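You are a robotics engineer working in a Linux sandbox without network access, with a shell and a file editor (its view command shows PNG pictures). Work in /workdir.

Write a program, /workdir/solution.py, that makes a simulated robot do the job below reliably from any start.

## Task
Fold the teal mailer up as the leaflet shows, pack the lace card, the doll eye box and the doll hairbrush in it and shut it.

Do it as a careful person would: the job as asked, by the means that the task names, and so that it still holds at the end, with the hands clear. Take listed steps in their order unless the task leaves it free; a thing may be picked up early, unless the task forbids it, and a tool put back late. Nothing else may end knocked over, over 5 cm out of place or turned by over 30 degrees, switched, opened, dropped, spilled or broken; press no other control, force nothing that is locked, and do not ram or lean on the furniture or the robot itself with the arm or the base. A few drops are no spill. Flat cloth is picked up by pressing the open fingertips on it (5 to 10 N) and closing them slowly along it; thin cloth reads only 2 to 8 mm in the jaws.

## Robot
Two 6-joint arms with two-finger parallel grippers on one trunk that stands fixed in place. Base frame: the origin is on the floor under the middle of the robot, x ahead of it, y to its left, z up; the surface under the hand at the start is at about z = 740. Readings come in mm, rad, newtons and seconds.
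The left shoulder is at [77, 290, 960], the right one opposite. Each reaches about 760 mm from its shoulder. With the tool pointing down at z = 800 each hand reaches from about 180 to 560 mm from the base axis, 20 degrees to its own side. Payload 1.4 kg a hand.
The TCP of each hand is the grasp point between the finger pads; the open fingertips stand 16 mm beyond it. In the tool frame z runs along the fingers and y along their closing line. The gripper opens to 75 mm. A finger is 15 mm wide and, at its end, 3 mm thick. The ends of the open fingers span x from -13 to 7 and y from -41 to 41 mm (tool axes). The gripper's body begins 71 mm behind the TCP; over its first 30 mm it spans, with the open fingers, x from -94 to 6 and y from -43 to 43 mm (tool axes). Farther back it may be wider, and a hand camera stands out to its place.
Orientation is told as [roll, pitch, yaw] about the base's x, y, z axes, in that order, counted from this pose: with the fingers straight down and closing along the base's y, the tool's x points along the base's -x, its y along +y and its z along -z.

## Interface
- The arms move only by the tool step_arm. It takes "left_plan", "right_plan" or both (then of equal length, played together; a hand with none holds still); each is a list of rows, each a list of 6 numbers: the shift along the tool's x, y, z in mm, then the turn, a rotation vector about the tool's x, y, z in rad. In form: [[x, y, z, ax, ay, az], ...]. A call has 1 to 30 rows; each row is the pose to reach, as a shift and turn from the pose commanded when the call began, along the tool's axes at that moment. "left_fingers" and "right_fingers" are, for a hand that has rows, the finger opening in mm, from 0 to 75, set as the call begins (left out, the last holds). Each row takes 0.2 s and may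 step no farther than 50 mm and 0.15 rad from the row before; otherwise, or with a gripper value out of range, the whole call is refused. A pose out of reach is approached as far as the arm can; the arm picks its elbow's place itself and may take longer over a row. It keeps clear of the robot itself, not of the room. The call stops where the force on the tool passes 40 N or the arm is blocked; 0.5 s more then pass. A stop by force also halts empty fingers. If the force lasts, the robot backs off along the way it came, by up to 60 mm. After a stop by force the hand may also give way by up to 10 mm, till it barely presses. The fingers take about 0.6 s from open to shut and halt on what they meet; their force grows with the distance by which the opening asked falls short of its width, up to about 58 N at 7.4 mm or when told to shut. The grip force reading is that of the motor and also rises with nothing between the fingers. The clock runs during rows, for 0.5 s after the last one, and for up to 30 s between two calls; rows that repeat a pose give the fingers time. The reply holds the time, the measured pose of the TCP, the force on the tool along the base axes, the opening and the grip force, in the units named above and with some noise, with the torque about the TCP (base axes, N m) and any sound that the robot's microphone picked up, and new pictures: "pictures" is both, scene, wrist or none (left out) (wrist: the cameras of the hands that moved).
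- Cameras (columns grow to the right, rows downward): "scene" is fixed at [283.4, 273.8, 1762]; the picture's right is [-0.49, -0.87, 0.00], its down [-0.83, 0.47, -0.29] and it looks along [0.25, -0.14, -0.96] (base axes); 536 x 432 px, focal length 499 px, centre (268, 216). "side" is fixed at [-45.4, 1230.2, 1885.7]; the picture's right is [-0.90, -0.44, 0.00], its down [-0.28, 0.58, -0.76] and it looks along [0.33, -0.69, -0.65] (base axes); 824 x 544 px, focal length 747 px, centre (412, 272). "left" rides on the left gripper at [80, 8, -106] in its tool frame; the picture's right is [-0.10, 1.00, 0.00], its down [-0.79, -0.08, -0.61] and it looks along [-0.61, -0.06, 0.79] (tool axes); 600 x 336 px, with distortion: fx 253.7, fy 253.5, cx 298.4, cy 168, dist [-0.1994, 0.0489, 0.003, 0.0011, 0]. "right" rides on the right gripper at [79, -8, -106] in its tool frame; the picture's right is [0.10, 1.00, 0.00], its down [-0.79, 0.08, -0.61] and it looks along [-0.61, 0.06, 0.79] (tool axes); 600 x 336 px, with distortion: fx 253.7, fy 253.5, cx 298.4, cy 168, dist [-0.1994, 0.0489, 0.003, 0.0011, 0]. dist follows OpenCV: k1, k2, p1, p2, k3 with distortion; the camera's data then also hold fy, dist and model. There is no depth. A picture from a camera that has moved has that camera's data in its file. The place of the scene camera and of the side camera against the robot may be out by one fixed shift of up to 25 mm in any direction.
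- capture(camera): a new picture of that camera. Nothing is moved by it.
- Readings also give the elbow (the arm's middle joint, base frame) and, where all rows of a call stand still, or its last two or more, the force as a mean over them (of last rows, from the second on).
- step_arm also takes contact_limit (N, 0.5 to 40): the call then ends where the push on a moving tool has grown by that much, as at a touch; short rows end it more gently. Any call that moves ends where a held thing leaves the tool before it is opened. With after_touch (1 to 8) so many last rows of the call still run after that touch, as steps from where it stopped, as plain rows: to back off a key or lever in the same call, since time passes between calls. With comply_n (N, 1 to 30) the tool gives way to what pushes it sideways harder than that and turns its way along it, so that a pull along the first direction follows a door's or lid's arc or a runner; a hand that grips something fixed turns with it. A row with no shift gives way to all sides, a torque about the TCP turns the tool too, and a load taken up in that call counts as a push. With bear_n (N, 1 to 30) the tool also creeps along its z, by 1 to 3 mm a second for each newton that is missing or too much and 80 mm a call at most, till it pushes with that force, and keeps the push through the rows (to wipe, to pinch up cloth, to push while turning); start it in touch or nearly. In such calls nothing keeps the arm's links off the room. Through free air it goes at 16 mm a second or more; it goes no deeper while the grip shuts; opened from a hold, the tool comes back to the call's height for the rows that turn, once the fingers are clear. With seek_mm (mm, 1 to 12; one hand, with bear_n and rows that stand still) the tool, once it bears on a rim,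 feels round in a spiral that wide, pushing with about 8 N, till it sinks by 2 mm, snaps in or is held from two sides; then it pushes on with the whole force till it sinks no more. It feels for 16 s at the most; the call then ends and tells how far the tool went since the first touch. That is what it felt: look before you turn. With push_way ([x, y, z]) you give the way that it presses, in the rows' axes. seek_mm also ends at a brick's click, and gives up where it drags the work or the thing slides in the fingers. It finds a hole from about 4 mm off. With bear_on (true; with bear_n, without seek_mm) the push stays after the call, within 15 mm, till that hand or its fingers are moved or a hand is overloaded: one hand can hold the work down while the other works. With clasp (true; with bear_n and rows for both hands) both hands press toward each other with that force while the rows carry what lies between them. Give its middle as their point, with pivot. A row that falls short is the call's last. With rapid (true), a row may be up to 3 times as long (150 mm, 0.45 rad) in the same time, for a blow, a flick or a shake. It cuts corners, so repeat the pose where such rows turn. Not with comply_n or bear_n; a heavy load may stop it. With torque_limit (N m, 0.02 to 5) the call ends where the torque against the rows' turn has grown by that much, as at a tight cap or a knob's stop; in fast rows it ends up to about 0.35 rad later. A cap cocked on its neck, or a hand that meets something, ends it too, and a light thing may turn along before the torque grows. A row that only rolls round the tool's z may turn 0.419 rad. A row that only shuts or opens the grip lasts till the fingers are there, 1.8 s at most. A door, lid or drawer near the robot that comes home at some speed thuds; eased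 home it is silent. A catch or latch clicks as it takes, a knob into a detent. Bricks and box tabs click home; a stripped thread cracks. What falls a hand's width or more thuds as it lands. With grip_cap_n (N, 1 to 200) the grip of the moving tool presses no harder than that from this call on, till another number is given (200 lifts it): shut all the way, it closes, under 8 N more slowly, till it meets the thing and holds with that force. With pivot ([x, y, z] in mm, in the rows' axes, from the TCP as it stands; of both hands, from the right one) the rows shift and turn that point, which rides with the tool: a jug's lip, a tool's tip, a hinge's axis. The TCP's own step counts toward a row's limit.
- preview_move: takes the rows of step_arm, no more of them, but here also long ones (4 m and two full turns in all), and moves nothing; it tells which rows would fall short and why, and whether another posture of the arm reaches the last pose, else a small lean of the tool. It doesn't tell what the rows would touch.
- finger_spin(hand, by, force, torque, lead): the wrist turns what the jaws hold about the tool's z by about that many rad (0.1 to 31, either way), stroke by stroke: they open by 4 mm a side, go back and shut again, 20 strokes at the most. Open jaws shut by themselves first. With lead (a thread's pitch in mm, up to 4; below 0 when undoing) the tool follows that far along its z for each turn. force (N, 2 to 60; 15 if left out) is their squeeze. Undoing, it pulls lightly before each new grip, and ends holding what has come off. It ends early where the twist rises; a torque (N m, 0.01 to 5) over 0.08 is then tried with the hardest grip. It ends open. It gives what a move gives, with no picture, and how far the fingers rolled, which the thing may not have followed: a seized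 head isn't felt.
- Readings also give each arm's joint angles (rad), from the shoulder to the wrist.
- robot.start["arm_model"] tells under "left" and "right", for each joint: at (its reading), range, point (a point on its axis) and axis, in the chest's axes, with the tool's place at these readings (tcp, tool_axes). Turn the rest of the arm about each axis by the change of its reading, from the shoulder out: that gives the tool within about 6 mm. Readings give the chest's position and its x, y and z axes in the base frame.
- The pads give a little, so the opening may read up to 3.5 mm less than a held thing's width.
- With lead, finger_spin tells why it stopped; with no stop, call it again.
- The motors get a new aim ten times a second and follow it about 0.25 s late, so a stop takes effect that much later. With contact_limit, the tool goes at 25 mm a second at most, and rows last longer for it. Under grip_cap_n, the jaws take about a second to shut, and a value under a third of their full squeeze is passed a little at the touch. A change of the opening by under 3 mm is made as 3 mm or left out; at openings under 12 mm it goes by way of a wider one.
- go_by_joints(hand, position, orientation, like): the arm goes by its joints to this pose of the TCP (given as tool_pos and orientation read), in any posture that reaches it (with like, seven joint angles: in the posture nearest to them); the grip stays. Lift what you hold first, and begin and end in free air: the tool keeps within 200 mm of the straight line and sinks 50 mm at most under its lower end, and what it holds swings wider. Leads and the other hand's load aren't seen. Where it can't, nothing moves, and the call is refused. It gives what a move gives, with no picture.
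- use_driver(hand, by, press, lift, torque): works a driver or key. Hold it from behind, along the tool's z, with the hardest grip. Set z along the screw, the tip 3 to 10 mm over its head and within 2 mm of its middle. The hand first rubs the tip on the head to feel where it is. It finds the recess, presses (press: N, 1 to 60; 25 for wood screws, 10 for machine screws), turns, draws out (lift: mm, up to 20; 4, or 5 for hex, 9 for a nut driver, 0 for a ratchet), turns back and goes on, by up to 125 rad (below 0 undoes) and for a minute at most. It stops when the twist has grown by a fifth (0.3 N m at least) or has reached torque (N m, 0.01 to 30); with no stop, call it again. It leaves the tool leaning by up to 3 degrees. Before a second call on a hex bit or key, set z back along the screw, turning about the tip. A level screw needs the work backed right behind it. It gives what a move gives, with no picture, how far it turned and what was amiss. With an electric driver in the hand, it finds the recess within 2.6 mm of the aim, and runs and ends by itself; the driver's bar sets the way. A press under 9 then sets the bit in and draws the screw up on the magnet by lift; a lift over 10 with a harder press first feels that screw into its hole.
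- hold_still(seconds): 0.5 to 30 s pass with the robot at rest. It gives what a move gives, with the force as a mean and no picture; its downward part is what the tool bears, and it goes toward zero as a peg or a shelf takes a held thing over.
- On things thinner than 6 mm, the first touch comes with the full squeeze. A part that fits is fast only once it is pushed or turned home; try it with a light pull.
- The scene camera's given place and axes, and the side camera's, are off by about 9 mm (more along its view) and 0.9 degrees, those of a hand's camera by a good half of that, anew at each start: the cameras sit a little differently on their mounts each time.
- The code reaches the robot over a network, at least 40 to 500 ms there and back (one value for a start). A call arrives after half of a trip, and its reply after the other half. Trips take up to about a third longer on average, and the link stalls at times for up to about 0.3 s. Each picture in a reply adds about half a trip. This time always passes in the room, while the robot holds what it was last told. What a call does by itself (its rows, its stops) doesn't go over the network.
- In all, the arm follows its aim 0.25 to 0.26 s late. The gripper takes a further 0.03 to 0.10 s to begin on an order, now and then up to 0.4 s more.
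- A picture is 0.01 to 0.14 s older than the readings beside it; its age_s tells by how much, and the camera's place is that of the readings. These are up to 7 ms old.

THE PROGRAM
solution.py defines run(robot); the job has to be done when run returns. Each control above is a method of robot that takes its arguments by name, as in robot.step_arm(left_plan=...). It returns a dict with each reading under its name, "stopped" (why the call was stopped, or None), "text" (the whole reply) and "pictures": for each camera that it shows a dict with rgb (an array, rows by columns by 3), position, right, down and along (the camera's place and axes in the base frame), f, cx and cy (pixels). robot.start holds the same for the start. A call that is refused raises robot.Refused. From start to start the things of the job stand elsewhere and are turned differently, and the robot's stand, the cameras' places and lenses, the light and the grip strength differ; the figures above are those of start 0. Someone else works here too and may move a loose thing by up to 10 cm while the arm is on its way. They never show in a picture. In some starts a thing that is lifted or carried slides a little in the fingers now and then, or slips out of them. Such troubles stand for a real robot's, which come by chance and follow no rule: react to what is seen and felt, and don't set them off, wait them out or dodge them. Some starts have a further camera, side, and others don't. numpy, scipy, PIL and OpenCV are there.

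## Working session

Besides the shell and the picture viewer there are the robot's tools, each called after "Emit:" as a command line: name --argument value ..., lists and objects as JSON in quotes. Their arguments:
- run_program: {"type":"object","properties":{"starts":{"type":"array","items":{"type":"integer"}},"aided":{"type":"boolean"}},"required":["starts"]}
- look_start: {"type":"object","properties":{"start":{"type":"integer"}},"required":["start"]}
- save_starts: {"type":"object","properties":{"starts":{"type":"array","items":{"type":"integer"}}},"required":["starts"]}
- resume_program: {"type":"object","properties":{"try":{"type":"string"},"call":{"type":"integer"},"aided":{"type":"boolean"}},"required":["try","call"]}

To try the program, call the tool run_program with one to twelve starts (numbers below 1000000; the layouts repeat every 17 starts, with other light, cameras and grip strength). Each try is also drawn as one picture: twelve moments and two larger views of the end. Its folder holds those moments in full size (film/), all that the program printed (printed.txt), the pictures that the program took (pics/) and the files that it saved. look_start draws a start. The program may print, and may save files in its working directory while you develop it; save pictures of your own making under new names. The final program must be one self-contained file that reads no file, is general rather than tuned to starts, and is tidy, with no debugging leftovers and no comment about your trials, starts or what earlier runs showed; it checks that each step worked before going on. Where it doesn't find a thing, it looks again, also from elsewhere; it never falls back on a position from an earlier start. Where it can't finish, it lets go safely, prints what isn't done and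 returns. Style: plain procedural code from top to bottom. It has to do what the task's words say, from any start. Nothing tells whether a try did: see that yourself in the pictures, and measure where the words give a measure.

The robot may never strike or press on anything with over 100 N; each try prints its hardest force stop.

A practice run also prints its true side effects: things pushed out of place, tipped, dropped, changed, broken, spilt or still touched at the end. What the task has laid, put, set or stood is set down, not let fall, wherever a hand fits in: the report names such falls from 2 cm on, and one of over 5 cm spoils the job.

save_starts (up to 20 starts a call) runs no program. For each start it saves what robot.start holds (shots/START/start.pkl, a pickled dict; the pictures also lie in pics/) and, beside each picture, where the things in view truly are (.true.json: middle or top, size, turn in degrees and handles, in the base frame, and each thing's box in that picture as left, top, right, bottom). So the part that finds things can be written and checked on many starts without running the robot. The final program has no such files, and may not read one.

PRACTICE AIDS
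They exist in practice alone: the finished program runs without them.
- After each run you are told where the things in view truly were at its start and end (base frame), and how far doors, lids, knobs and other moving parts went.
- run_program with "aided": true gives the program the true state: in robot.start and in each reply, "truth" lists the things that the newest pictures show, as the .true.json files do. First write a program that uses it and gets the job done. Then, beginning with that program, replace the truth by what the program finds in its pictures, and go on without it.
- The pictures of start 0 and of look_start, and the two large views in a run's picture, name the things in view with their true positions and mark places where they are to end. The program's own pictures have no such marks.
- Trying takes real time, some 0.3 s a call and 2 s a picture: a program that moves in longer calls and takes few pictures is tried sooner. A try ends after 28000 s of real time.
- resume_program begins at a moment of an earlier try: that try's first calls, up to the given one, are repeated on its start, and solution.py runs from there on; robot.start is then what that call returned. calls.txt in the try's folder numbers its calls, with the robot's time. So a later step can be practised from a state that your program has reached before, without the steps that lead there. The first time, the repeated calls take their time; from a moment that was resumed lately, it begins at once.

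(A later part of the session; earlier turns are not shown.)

```bash
cd /workdir && cat src/i_sides.py src/h_walls.py
```

```text
# ---------------------------------------------------------------- the ears and the side walls

def rolled(side, outer, bend):
    """The pose of an inner wall with the outer wall at one angle and the two creases above it bent by another in all."""
    top = np.interp(bend, (20, 40, 125, 180), (0, 8, 11, 90))
    angles = {f"{side} outer": outer, f"{side} top": top, f"{side} inner": bend - top}
    return panel_poses(refolded(angles))[f"{side} inner"], angles


def side_bend(side):
    return S.mailer.angles[f"{side} top"] + S.mailer.angles[f"{side} inner"]


def is_latched(side):
    return S.mailer.angles[f"{side} outer"] > 80 and side_bend(side) > 160


def side_pose(side, outer, bend, lean, opening, reach, u=-12, pitch=27):
    """The pose of a hand whose inner fingertip bears on an inner wall, reach mm from its end."""
    s, M = SIDES[side], rolled(side, outer, bend)[0]
    R = turn(way(0, -np.radians(pitch * np.interp(outer, (20, 90), (0.1, 1))))) @ aimed(-90 * s, lean, 180)
    if outer + bend < 66:
        point = apply(M, (u, 248.2 * s, 0)) + reach * leaning(bearing(-90 * s), 24) + way(0, 2.5 * s, -2)
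    else:
        point = apply(M, (u, (248.2 - reach) * s, np.interp(bend, (90, 150), (-3.5, 0))))
    return tip_at(R, point + R[:, 1] * np.sign(R[:, 1] @ way(0, s, -1)) * opening / 2)


def raising_steps(side):
    """(outer, bend, lean, opening, reach) on the way from behind an inner wall to above the upright side.

    The fingers open while the hand still moves inward: a finger that drew back would pull the side down again.
    """
    start, rest = S.mailer.angles[f"{side} outer"], side_bend(side)
    reach = np.clip((73 * np.sin(np.radians(start)) + 70 * np.sin(np.radians(start + rest)) - 7) / np.cos(np.radians(24)), 10, 20)
    steps, opening = [(start, rest, 34, 0, reach)], 0
    for outer, bend, lean in ((3, 0, 34), (8, 0, 34), (14, 0, 34), (21, 0, 34), (30, 40, 34), (38, 43, 34), (46, 45, 34), (54, 46, 34),
                              (62, 47, 34), (70, 48, 33), (77, 49, 30), (84, 50, 26), (90, 53, 22), (90, 62, 14), (90, 71, 7), (90, 80, 7)):
        if outer > start + 2:
            opening, reach = min(opening + 10.5 * (outer > 35), 75), min(reach + 2, 20)
            steps.append((outer, max(bend, rest + np.interp(outer - start, (0, 3, 8, 21), (0, 4, 8, 15))), lean, opening, reach))
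    return steps


def ear_pull(hand, opening, height, v=96, u=0):
    return resting(slanted(0, -12 * SIDES[hand], 90 * SIDES[hand]), spot(u, v * SIDES[hand], height), opening)


def hold_floor(hand):
    """Slides the mailer to where both hands reach it and presses its floor down, out of the other hand's way."""
    if is_latched("left"):
        slide_box(WALLS_PLACE)
    else:
        slide_blank(WALLS_PLACE, 11)
    if hand == "left":
        press_down(hand, aimed(-40, 17, 171), spot(-19, 27, CARD))
    else:
        press_down(hand, aimed(45, 20, 194), spot(-8, -29, CARD))


# How the hand slants (see slanted) while it sweeps an ear: with the ear open, half way and far in.
EAR_SLANTS = {"left front ear": vec([(24, -39, 92), (27, -44, 135), (-2, -29, 99)]),
              "left back ear": vec([(1, -51, 156), (27, -39, 226), (30, -41, 258)]),
              "right front ear": vec([(26, 32, -89), (26, 46, -140), (-12, 37, -96)]),
              "right back ear": vec([(5, 53, -157), (23, 39, -226), (29, 43, -249)])}


def fold_ear(name):
    side, wall, _ = name.split()
    s = SIDES[side]
    point = (73.5 if wall == "back" else -73.5, s * 136.5, -4)

    def attitude_at(angle):
        return slanted(*[np.interp(angle, (10, 85, 165), column) for column in EAR_SLANTS[name].T])

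    def pose_at(angle):
        x, y, z = apply(panel_at(name, angle), point)
        return tip_at(attitude_at(angle), (x, y, max(z, TABLE + 13)))

    hold_floor(other(side))
    start = S.mailer.angles[name] * (S.mailer.angles[name] > 12)
    travel(side, raised(pose_at(start - 38), way(0, 22 * s, 24)), 0)
    follow(side, [pose_at(start - 38), pose_at(start - 22)], step=8)
    angles = [angle for angle in (-8, 4, 16, 30, 48, 68, 90, 110, 128, 144, 156, 165) if angle > start - 15]
    pushes = np.outer(np.interp(angles, (0, 100, 165), (0.6, 1, 2.4)), UP)
    guide(side, [pose_at(angle) for angle in angles], [panel_at(name, angle)[:3, :3] for angle in angles], pushes, (1, 1, 2.5))
    follow(side, [pose_at(a) for a in (150, 130, 110, 90, 70)], step=12)
    S.mailer.angles[name] = 88
    lift_off(other(side))


def lead_side(side, steps, push, most):
    for outer, bend, lean, opening, reach in steps:
        guide(side, [side_pose(side, outer, bend, lean, opening, reach)], rolled(side, outer, bend)[0][:3, :3], push, most, fingers=opening, slack=15)
        S.mailer.angles.update(rolled(side, outer, bend)[1])


def raise_side(side):
    steps = raising_steps(side)
    first = side_pose(side, *steps[0])
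    start = raised(first, way(0, (6.5 + 0.4 * steps[0][4]) * SIDES[side]))
    travel(side, raised(start, 28 * UP), 0)
    follow(side, [start, first], step=6)
    lead_side(side, steps[1:], (0, 0, 1.7), (1, 3, 3))


def raise_side_again(side):
    """Takes a side that has sprung back between the fingers and stands it up."""
    outer = S.mailer.angles[f"{side} outer"]
    first = side_pose(side, outer, 108, 92 - outer, 68, 24)
    travel(side, raised(first, -np.interp(side_bend(side), (45, 110), (68, 40)) * first[:3, 2] + 10 * UP), 68)
    follow(side, [first], step=6)
    steps = [(angle, 108, 92 - angle, 48, 24) for angle in np.linspace(outer, 91, 7)]
    lead_side(side, steps + [(91, 108, 2, 52, 20), (90, 109, 3, 58, 15)], (0, 0, 0.3), (1, 3, 1))


def check_place(hand):
    """Reads the mailer's place and walls anew from over the hand's ears, while the other hand holds its side up."""
    held = {name: S.mailer.angles[name] for name in carried_by(f"{other(hand)} outer")}
    loose = ["front", "back", f"{hand} front ear", f"{hand} back ear", *held]
    fit_mailer([take_view(hand), take_view("scene")], 5, dict.fromkeys(loose, 6), (22, 14, 8, 4, 3))
    S.mailer.angles.update(held)


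def pull_walls_up(hand):
    """Presses on the top edges of both ears of the hand's own side and draws them together, which stands their walls up.

    The ears are kept a little open, as they would give way inward.
    """
    travel(hand, ear_pull(hand, 75, 100), 75)
    check_place(hand)
    middle, aside = 0.6 * (S.mailer.angles["front"] - S.mailer.angles["back"]), np.zeros(3)
    for _ in range(3):
        follow(hand, [raised(ear_pull(hand, 75, 80, u=middle), aside)], step=8)
        settle(hand)
        follow(hand, [raised(ear_pull(hand, 75, 73, u=middle), aside)] * 2, step=3, push=[0 * UP, -3 * UP])
        miss = (spot(middle, 96 * SIDES[hand], 0) - fingertip(hand)) * (1, 1, 0)
        if np.linalg.norm(miss) < 4.5:
            break
        aside += 0.6 * miss
    for t in np.r_[-0.2, -0.1, np.linspace(0, 1, 11), 1]:
        opening = min(75 - 40 * t, 75)
        pose = ear_pull(hand, opening, 73 - 10 * max(t, 0), 97 + 3.5 * max(t, 0), middle * min(1 - t, 1))
        guide(hand, [pose], np.eye(3), -np.interp(t, (-0.3, 0, 1), (3, 10, 16)) * UP, (3, 2.5, 0), fingers=opening, slack=28)
    if fingertip(hand)[2] < TABLE + 57:
        raise Trouble("a finger has slipped off its ear")
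    S.mailer.angles.update(front=86, back=86)


def release_ears(hand):
    """Swings the ears under the fingertips back in before it leaves them."""
    for v in (95, 91, 87, 84, 84):
        if (fingertip(hand) - spot(0, 0, 0)) @ way(0, SIDES[hand]) > 86:
            guide(hand, [ear_pull(hand, 35, 62, v)], np.eye(3), way(0, -1.5 * SIDES[hand], -8), (3, 3, 0), slack=60)
    lift_off(hand, 40)


PALM = vec(8, 0, -68)


def astride(side, v, z, pitch=33):
    return tip_at(slanted(pitch, 0, 180), spot(14, v * SIDES[side], z))


def roll_in(side):
    """Turns the inner wall of an upright side down between the fingers."""
    steps = [(90, 89, 6, 75, 17), (90, 99, 5, 70, 14), (90, 110, 4, 63, 12)]
    lead_side(side, [step for step in steps if step[1] > side_bend(side)], (0, 0, 1.7), (1, 3, 3))
    for step in ((90, 122, 3, 55, 13, -4, 29), (90, 130, 2, 51, 12, 4, 31), (90, 140, 1, 45, 12, 12, 33)):
        guide(side, [side_pose(side, *step)], rolled(side, *step[:2])[0][:3, :3], (0, 0, 1.5), (2, 3, 4), fingers=step[3])
    guide(side, [astride(side, 79, 30), astride(side, 81, 25)], np.eye(3), -UP, (2, 2, 3))
    follow(side, [astride(side, 94, 20)], step=3, fingers=15, rest=6, push=-2 * UP)


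def roll_out(side):
    """Lets a side that is not latched spring back between the opening fingers, so that it does not cling to them."""
    S.arms[side].contact = TIP
    follow(side, [astride(side, 94.5, 20)])
    for step in ((90, 140, 1, 45, 12, 12, 33), (90, 122, 3, 58, 13, -4, 29), (88, 109, 4, 66, 17), (70, 108, 22, 72, 22), (54, 108, 38, 75, 22)):
        follow(side, [side_pose(side, *step)], step=8, fingers=step[3], grip_cap_n=200)
    S.mailer.angles.update(side_angles(side, 51, 115))


def press_top(side):
    """Presses a side's top down with the palm while the fingers close gently on its two walls. Tells whether the tabs clicked."""
    def press(force, pitch=33, **options):
        pose = astride(side, 94.5, max(fingertip(side)[2] - TABLE - force / 10, lowest), pitch)
        follow(side, [pose], push=-min(force, most) * UP, jolts=3, **{"rest": 3, **options})

    # The left arm works nearer its shoulder, where it is stiffer.
    lowest, most = (11, 23) if side == "left" else (4, 26)
    S.arms[side].contact = PALM
    for light in (9, 15, 5, 12, 7):
        press(light, fingers=15)
        for squeeze in (3, 7, 13):
            if S.reply[side + "_grip_width"] > 10.3:
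                press(light, fingers=0, grip_cap_n=squeeze, rest=8)
        if S.reply[side + "_grip_width"] < 6:
            return False
        for force in (16, 19, 22, 24):
            if S.clicks < 2:
                press(force, grip_cap_n=3)
        press(24, fingers=13.5, grip_cap_n=200)
        press(26, 35)
        press(26, 34)
        if S.clicks >= 2:
            break
    for lowest in range(lowest - 2, 3, -2):
        if S.reply[side + "_contact_force"][2] < 31:
            press(26)
    press(14)
    return S.clicks > 0


def latch_side(side):
    roll_in(side)
    if S.reply[side + "_grip_width"] > 21 or not press_top(side):
        roll_out(side)
        raise Trouble(f"the {side} side has not latched")
    S.mailer.angles.update(side_angles(side, 90, 180))


def leave_top(side):
    follow(side, [astride(side, 94.5, 14)])
    S.arms[side].contact = TIP
    follow(side, [astride(side, 94.5, 16)], fingers=26)
    follow(side, [astride(side, 94.5, 16), raised(astride(side, 94.5, 92), way(-36, 0))], step=12)


def fold_side(side):
    """Stands a side up against its two ears and latches its inner wall over them."""
    S.clicks = 0
    ears = [f"{hand} {wall} ear" for hand in {side, "right"} for wall in ("front", "back") if S.mailer.angles[f"{hand} outer"] < 25]
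    look(ears)
    for name in sorted(ears):
        fold(name, 78, fold_ear, name)
    hold_floor(other(side))
    if side_bend(side) < 44 or S.mailer.angles[f"{side} outer"] < 25:
        raise_side(side)
    else:
        raise_side_again(side)
    lift_off(other(side), 55)
    if side == "left":
        pull_walls_up("right")
        latch_side(side)
        release_ears("right")
        leave_top(side)
    else:
        grip_side("left")
        latch_side(side)
        leave_top(side)
        leave_side("left")


# ---------------------------------------------------------------- the front and back walls

def slide_blank(goal, within):
    """Slides the mailer, with its side walls still down, till it is within so many mm of a place, or nearly so after many drags."""
    goal = goal + S.aside
    for drags in range(8):
        miss = S.mailer.place - goal
        if max(np.hypot(*miss[:2]), 200 * abs(miss[2])) < within * max(1, drags / 2 - 0.5):
            return
        clear_way(goal)
        drag(goal)
        look()
    raise Trouble("the blank would not slide to its place")


def flat_place():
    return vec(min(379, S.station[0] - 57), 113, 0)


WALLS_PLACE = vec(389, 116, 0)
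# The flaps that are creased first, so that a finger gets under them: hand, point of the edge, lean, camera and pinch_up's figures.
CREASES = {"right inner": ("right", (0, -248.2), 26, 180, 48, 70, 0), "front": ("left", (-133.8, 50), 0, 90, 42, 70, 0),
           "left inner": ("left", (0, 248.2), 0, 180, 55, 70, 0), "left wing": ("left", (205, 149.9), 35, 180, 60, 64, 2)}


def crease(name):
    hand, point, lean, camera, *figures = CREASES[name]
    slide_blank(flat_place(), 9)
    pinch_up(hand, name, point, aimed(0, lean, camera), *figures)


def lift_back_wall():
    """Slips the shut fingers under the left wing, then behind the lid, and carries the lid and the back wall up."""
    slide_blank(flat_place(), 9)
    press_down("right", aimed(30, 37, 275), spot(-20, 57, CARD), force=13)
    R, nearer = aimed(-75, 60, 180), aimed(-70, 58, 180)
    travel("left", tip_at(nearer, spot(178, 162, 30)), 0)
    follow("left", [tip_at(nearer, spot(178, 158, 6))], step=8)
    follow("left", [tip_at(R, spot(180, 125, 5)), tip_at(R, spot(182, 98, 5))], step=6, push=way(0, -1))
    angles = (2, 4, 7, 10, 14, 18, 23, 28, 34, 40, 47, 54, 61, 68, 75, 82, 89, 96, 103)
    points = [(182, np.interp(a, (10, 60), (96, 82)), np.interp(a, (10, 60), (5, -4))) for a in angles]
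    sweep("left", "back", points, lambda a: R, angles, [(0, -1, np.interp(a, (0, 20, 100), (1.5, 2.5, 1.5))) for a in angles], (2, 2, 4))
    poses = [tip_at(R, apply(panel_at("back", a), points[-1])) for a in range(96, 30, -8)]
    follow("left", poses + [raised(poses[-1], way(5, 90))], step=12)
    S.mailer.angles["back"] = 45
    lift_off("right")


def back_attitude(angle):
    return aimed(-72, np.interp(angle, (30, 45, 90, 110, 130, 150), (68, 72, 76, 76, 68, 56)), 180)


def bend_back_wall():
    """Bends the back wall far forward by the foot of the lid.

    The right hand holds the blank from beyond the lid's sweep, with its fingers wide apart so that the blank cannot turn.
    """
    def pose_at(angle, point):
        return tip_at(back_attitude(angle), apply(panel_at("back", angle), point))

    slide_blank(flat_place(), 18)
    press_down("right", aimed(0, 0, 143), spot(-21, -206, CARD), 75, 15)
    start, point = S.mailer.angles["back"], (147, 72, -6)
    behind = pose_at(start - 17, (150, 72, -6))
    travel("left", raised(behind, way(0, 75)), 0)
    follow("left", [behind], step=8)
    angles = [angle for angle in (*range(40, 129, 8), 135, 140, 144) if angle > start - 6]
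    pushes = np.interp(angles, (start, start + 30, 120, 135, 144), (0, 1.6, 2, 3, 7))
    sweep("left", "back", point, back_attitude, angles, np.outer(pushes, (-0.2, 0, 1)), (1, 2, 3))
    bear("left", *np.outer((11, 13, 15), way(-0.25, 0, -1)))
    S.arms["left"].extra = np.zeros(3)
    sweep("left", "back", point, back_attitude, (138, 128, 116, 104, 92), np.outer((3, 1.3, 1, 0.5, 0), UP), (0.5, 0.5, 0.5))
    follow("left", [pose_at(65, point), raised(pose_at(65, point), way(10, 100, 0))], step=15)
    S.mailer.angles["back"] = 80
    lift_off("right")


def front_attitude(angle):
    return slanted(np.interp(angle, (45, 90, 148), (0, 20, 36)), -np.interp(angle, (45, 90, 148), (18, 30, 40)), 270)


def raise_front_wall():
    """Sets the shut fingers down beside the front wall's edge and carries that round the crease with their side."""
    start, out = S.mailer.angles["front"], way(-1, 0)
    angles = np.linspace(start, 88, 2 + int((88 - start) / 7))
    poses = [panel_at("front", angle) for angle in angles]
    edges = [apply(M, (-133.8, 60, 0)) for M in poses]
    firm, lift = np.interp(angles, (0, 60, 90), (5.5, 2, 1)), np.interp(angles, (20, 45, 90), (1.5, 2.8, 3.2))

    def at(edge, angle=start):
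        return resting(front_attitude(angle), edge + 3.3 * out - min(edges[0][2] - TABLE, 20) * UP)

    travel("left", at(edges[0] + 11 * out + 28 * UP), 0)
    follow("left", [at(edges[0] + 10 * out + 7 * UP)], step=10)
    follow("left", [at(edges[0] + 7 * out), at(edges[0]), at(edges[0])], step=2, push=[-UP, -1.5 * UP, -firm[0] * out - 1.5 * UP])
    guide("left", list(map(at, edges[1:], angles[1:])), [M[:3, :3] for M in poses[1:]], np.c_[firm, 0 * firm, lift][1:], (0, 1, 3))
    S.arms["left"].extra = np.zeros(3)


def fold_front_wall():
    slide_blank(WALLS_PLACE, 7)
    press_down("right", aimed(70, 28, 272), spot(33, 42, CARD), force=13)
    raise_front_wall()
    point, angles = (-119, 60, -4), (95, 105, 115, 125, 132, 138, 143, 148)
    sweep("left", "front", point, front_attitude, angles, np.outer([3, 3, 3, 3, 3.5, 5, 8, 11], UP), (1, 1, 2))
    follow("left", [tip_at(front_attitude(a), apply(panel_at("front", a), point)) for a in range(135, 64, -10)], step=10)
    follow("left", [tip_at(front_attitude(65), spot(-100, 65, 95))], step=15)
    S.mailer.angles["front"] = 80
    lift_off("right")
```

```bash
cd /workdir && cat src/l_run.py src/g_fold.py src/f_look.py
```

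```text
# ---------------------------------------------------------------- the job

def fold(name, least, step, *arguments):
    """Repeats a step till the pictures show a fold at so many degrees or more; a side has to be latched as well."""
    for tries_left in range(5, -1, -1):
        if S.mailer.angles[name] >= least and ("outer" not in name or is_latched(name.split()[0])):
            S.aside = np.zeros(3)
            return
        if not tries_left:
            raise Trouble(f"the mailer's {name} would not fold")
        try:
            step(*arguments)
        except Trouble as trouble:
            back_off(trouble)
        look([name])


def do_job():
    for name in ("front", "left inner", "left wing"):
        fold(name, 11, crease, name)
    fold("back", 35, lift_back_wall)
    fold("back", 72, bend_back_wall)
    fold("right inner", 11, crease, "right inner")
    fold("front", 73, fold_front_wall)
    fold("back", 68, bend_back_wall)
    for name in ("right front ear", "right back ear", "left front ear", "left back ear"):
        fold(name, 72, fold_ear, name)
    for side in HANDS:
        fold(f"{side} outer", 80, fold_side, side)
    for name in LOOKS:
        pack(name)
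    for side in HANDS:
        fold(f"{side} wing", 82, fold_wing, side)
    fold("tuck", 50, bend_tuck)
    fold("lid", 83, shut_lid)


def run(robot):
    begin(robot)
    try:
        get_ready()
        do_job()
    except Trouble as trouble:
        back_off(trouble)
        print("Not finished:", trouble)
# ---------------------------------------------------------------- working on the mailer

def spot(u, v, z):
    """A point given in the mailer's frame."""
    return apply(on_table(*S.mailer.place), [u, v, z])


def way(u, v, z=0.0):
    """A direction given in the mailer's frame."""
    return on_table(*S.mailer.place)[:3, :3] @ vec(u, v, z)


def bearing(degrees):
    """A level direction, counted from the mailer's u toward its v."""
    return way(np.cos(np.radians(degrees)), np.sin(np.radians(degrees)))


def aimed(heading, lean, camera):
    """The tool's axes for fingers that lean toward one bearing with the camera toward another."""
    return attitude(leaning(bearing(heading), lean), bearing(camera))


def slanted(along, across, camera):
    """The tool's axes for fingers that lean by so many degrees toward the mailer's u and v."""
    return attitude(way(*np.tan(np.radians([along, across])), -1), bearing(camera))


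def resting(R, point, opening=0.0):
    """The pose in which the middle of the fingertips is over a point and their lowest corner as high as it."""
    corners = vec([(x, y, 0) for x in (-6.8, 6.7) for y in (-opening / 2 - 3.3, opening / 2 + 3.3)]) @ R.T
    return tip_at(R, point - UP * corners[:, 2].min())


def press_down(hand, R, point, opening=0.0, force=12.0):
    """Sets the fingertips on a point and leaves them pressing there."""
    pose = resting(R, point, opening)
    travel(hand, raised(pose, 28 * UP), opening)
    make_sure(hand)
    follow(hand, [raised(pose, 6 * UP)], step=8)
    follow(hand, [pose, pose], step=2, push=[0 * UP, -force * UP])


def lift_off(hand, height=28):
    pose = tip_at(S.arms[hand].goal[:3, :3], fingertip(hand))
    follow(hand, [pose, raised(pose, height * UP)], step=12)


# Where a fingertip may bear on the blank to slide it, on the hand's own side: the panel, u and how far out.
DRAG_POINTS = [("{} outer", 0, 145), ("{} outer", 42, 145), ("{} outer", -42, 145), ("{} back ear", 100, 120), ("lid", 190, 60),
               ("front", -100, 60), ("floor", -35, 65), ("floor", 35, 65), ("floor", 10, 0)]


def drag_paths(hand, goal, choices, opening=0):
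    """Yields the poses in which a hand's fingertips can slide the blank to a place, with the motor angles at both ends.

    They go a little beyond the place, as they slip on the card.
    """
    s, room, poses = SIDES[hand], surroundings(hand), panel_poses(S.mailer)
    for (panel, u, v), camera in product(choices, (90 * s, -90 * s, 130, -130, 180)):
        x, _, z = apply(poses[panel.format(hand)], (u, v * s, 0))
        if z > TABLE + 7 or x < S.station[0] + TABLE_EDGE + 10 + opening / 2:
            continue
        grip = inverse(poses["floor"]) @ resting(aimed(0, 0, camera), spot(u, v * s, CARD))
        shift = (on_table(*goal) @ grip - poses["floor"] @ grip)[:3, 3]
        beyond = unit(shift) * min(0.45 * np.linalg.norm(shift), 10)
        path = [raised(on_table(*(S.mailer.place + t * (goal - S.mailer.place))) @ grip, t * beyond) for t in np.linspace(0, 1, 8)]
        postures = [posture(hand, pose) for pose in (raised(path[0], 8 * UP), raised(path[0], 30 * UP), raised(path[-1], 30 * UP))]
        if all(q is not None for q in postures) and room(postures[0], opening) > 4:
            if min(box_gaps(PLATFORM, *arm_balls(hand, q, 0))[:-3].min() for q in postures) > 45:
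                yield path, postures[1:]


def plan_drag(goal):
    """The paths toward a place or half way there, and their end: for both hands if they have room, else for one with open fingers."""
    for stop in (goal, (S.mailer.place + goal) / 2):
        rights = list(drag_paths("right", stop, DRAG_POINTS))
        for left, left_ends in drag_paths("left", stop, DRAG_POINTS if rights else []):
            for right, right_ends in rights:
                gaps = [(balls_gap(guarded_balls("left", a), guarded_balls("right", b)), balls_gap(arm_balls("left", a, 0), arm_balls("right", b, 0)))
                        for a, b in zip(left_ends, right_ends)]
                if np.min(gaps) > 30 and np.linalg.norm(apply(left[0], TIP) - apply(right[0], TIP)) > 120:
                    return {"left": left, "right": right}, stop
    for stop, choice, hand in product((goal, stop), (("floor", 15, 0), ("floor", 0, 50), ("{} outer", 0, 135)), HANDS):
        for path, _ in drag_paths(hand, stop, [choice], 70):
            return {hand: path}, stop
    raise Trouble("neither hand gets at the blank")


def drag(goal):
    """Slides the blank toward a place under the fingertips."""
    (paths, goal), aims = plan_drag(goal), {}
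    opening, force = (0, 6) if len(paths) == 2 else (70, 9)
    for hand, path in paths.items():
        press_down(hand, path[0][:3, :3], apply(path[0], TIP), opening, force)
    count = max(len(between(*path[:2], 7, 0.04)) for path in paths.values())
    for hand, path in paths.items():
        rows = [part_way(A, B, k / count) for A, B in zip(path, path[1:]) for k in range(1, count + 1)]
        pushes = [force * (0.45 * unit(path[-1][:3, 3] - path[0][:3, 3]) - UP)] * (len(rows) + 5)
        aims[hand] = aims_along(hand, rows[:1] * 2 + rows + rows[-1:] * 3, pushes)
    send(aims)
    S.mailer.place = S.mailer.place + 0.8 * (goal - S.mailer.place)
    for hand in paths:
        lift_off(hand)


def panel_at(name, angle):
    """A panel's pose with its own fold at another angle."""
    return panel_poses(refolded({name: angle}))[name]


def sweep(hand, name, points, attitudes, angles, pushes, most):
    """Leads the fingertips round a crease with a point of its panel, or one for each angle; forces are along the flat blank's axes."""
    poses = [panel_at(name, angle) for angle in angles]
    tips = map(apply, poses, np.broadcast_to(points, (len(poses), 3)))
    guide(hand, list(map(tip_at, map(attitudes, angles), tips)), [M[:3, :3] for M in poses], pushes, most)
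    S.mailer.angles[name] = angles[-1]


def bear(hand, *forces):
    """Presses with one force after the other, from wherever the fingertips have got to."""
    for force in forces:
        follow(hand, [tip_at(S.arms[hand].goal[:3, :3], fingertip(hand))], step=8, push=force)


def turned(pose, point, rotation):
    """A pose turned about a point by a rotation vector."""
    R = turn(rotation)
    return frame(R, point - R @ point) @ pose


def pinch_poses(name, point, R, span, angles):
    """Poses of a hand with one fingertip beside a flap's edge and the other on its crease, as it tilts about that."""
    axis = way(*PANELS[name].axis)
    out = np.cross(UP, axis)
    middle = spot(*point, 0) - out * (span / 2 - 1.5)
    start = turned(resting(R, middle, span + 5), middle + out * span / 2, -axis * CARD / span)
    return [turned(start, middle - out * (span / 2 + 3) + CARD * UP, axis * np.radians(angle)) for angle in angles]


def pinch_up(hand, name, point, R, end, span, lean_in):
    """Raises a flat flap: pinches it between its edge and its crease and tilts the hand.

    The arm may lean inward meanwhile with some N, which keeps the finger on the crease from sliding.
    """
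    poses = pinch_poses(name, point, R, span, np.r_[0, 0.3, np.linspace(6, end, 8), 0.62 * end])
    inward = lean_in * np.cross(way(*PANELS[name].axis), UP)
    travel(hand, raised(poses[0], 28 * UP), span + 5)
    make_sure(hand)
    follow(hand, [raised(poses[0], 6 * UP)], step=8)
    settle(hand)
    follow(hand, poses[:2], step=2, push=[0 * UP, -15 * UP])
    follow(hand, poses[1:2], push=inward - 15 * UP, fingers=span - 10, rest=7, grip_cap_n=9)
    follow(hand, poses[2:-1], step=14, push=inward - 13 * UP)
    follow(hand, poses[-1:], step=14, push=-8 * UP)
    follow(hand, poses[-1:], push=-8 * UP, fingers=75, rest=1, grip_cap_n=200)
    follow(hand, [poses[-1], raised(poses[-1], -30 * poses[-1][:3, 2])], step=12)
    S.mailer.angles[name] = 0.57 * end - 7


# ---------------------------------------------------------------- looking

# Where the right hand looks down on the table from: x, y, its camera's bearing and its lean away from that.
LOOKOUTS = [(410, -10, 90, -5), (420, -170, 90, -5), (400, -340, -90, -5), (330, -120, 180, 0), (450, -150, 200, 15)]


def high_pose(x, y, camera, lean, height):
    toward = turn([0, 0, np.radians(camera)])[:, 0]
    return tip_at(attitude(leaning(-toward, lean), toward), (x, y, TABLE + height))


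def has_room(hand, pose):
    q = posture(hand, pose)
    return q is not None and surroundings(hand)(q, 0) > 28


def views_from(hand, lookouts):
    views = []
    for pose in [high_pose(*lookout, 210) for lookout in lookouts]:
        if has_room(hand, pose):
            travel(hand, pose, 0)
            call("hold_still", seconds=0.5)
            views.append(take_view(hand))
    return views


def stand_by(*hands):
    """Takes hands to where they are out of the way and their cameras see the mailer."""
    for hand in hands:
        s = SIDES[hand]
        points = np.linspace(S.mailer.place[:2] + (-40, 160 * s), (300, 260 * s), 4)
        poses = [high_pose(*point, camera * s, 10, 230) for point in points for camera in (70, 95)]
        travel(hand, next((pose for pose in poses if has_room(hand, pose)), PARKED[hand]), 0)
        if S.arms[hand].lost:
            jump(hand, S.arms[hand].goal)


def look(changed=(), hands=HANDS):
    """Reads the mailer's place and folds, of which some may have changed; searches for it if need be. Gives the views."""
    for _ in range(3):
        try:
            stand_by(*hands)
        except Trouble as trouble:
            if hands != HANDS:
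                raise
            back_off(trouble)
            continue
        call("hold_still", seconds=0.5)
        views, known = [take_view(name) for name in (*hands, "scene")], S.mailer
        results = [(read_mailer(views, changed), S.mailer)]
        for view in views[::-1]:
            if results[-1][0] > 0.8:
                break
            S.mailer = refolded({}, known)
            S.mailer.place = search_mailer(view, known.place[2] + np.radians(np.arange(-45, 46, 3)))[0]
            results.append((read_mailer(views, changed), S.mailer))
        share, S.mailer = max(results, key=lambda result: result[0])
        if share > 0.7:
            return views
        changed = FOLDS
    raise Trouble("the mailer could not be made out")


def make_sure(hand):
    """Checks from close by that the mailer is still where it was last seen."""
    view = take_view(hand)
    found, expected = rim_counts([view], [view.camera], S.mailer, PANELS, 6)
    if found.sum() < 0.45 * expected.sum() - 10:
        raise Trouble("the mailer is not where it was")


def find_things(names, views=()):
    """Finds things in these views (but the left hand's, which is too far off), or else from one lookout after the other."""
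    missing, lookouts = list(names), list(LOOKOUTS)
    while missing:
        for name in list(missing):
            fits = [locate_thing(view, name, vec(S.station[0] + 30, -160), 310) for view in views if view.name != "left"]
            fit, place = max(fits, key=lambda result: result[0], default=(0, None))
            if fit > SURE:
                S.things[name] = place
                missing.remove(name)
        if missing and not lookouts:
            raise Trouble(f"the {missing[0]} was not found")
        if missing:
            views = views_from("right", [lookouts.pop(0)])


def withdraw(hand):
    """Stops a hand pressing; it lets go of the card, or puts a thing back where it took it, and rises."""
    arm, width = S.arms[hand], S.reply[hand + "_grip_width"]
    arm.goal, arm.push, arm.extra, arm.contact = true_pose(hand), np.zeros(3), np.zeros(3), TIP
    if len(arm.load):
        if width > 5 and "left the tool" not in str(S.reply["stopped"]):
            return put_on_table(*S.taken)
        S.dropped.add(S.taken[0])
    arm.load = np.zeros((0, 3))
    if fingertip(hand)[2] < TABLE + 215:
        inward = unit((arm.points[0] - fingertip(hand)) * (1, 1, 0)) * (arm.q[ELBOW] < 0.9)
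        send({hand: [arm.q] * 4}, {hand: min(width + 20 * (width > min(arm.opening + 1, 6)), 75)}, grip_cap_n=200)
        for back in (72, 45, 20):
            pose = raised(arm.goal, (98 - back) * UP - back * arm.goal[:3, 2] + 15 * inward)
            q = posture(hand, pose)
            if q is not None and box_gaps(PLATFORM, *arm_balls(hand, q, 0))[:-3].min() > 25:
                return follow(hand, [pose], step=10)


def back_off(trouble):
    """Withdraws both hands, first the one that moved last, as the other may be holding the mailer down."""
    print("Backing off:", trouble)
    waiting = [S.working, other(S.working)]
    for hand in waiting * 3:
        try:
            if hand in waiting:
                withdraw(hand)
                waiting.remove(hand)
        except Trouble as more:
            print("Backing off:", more)
```

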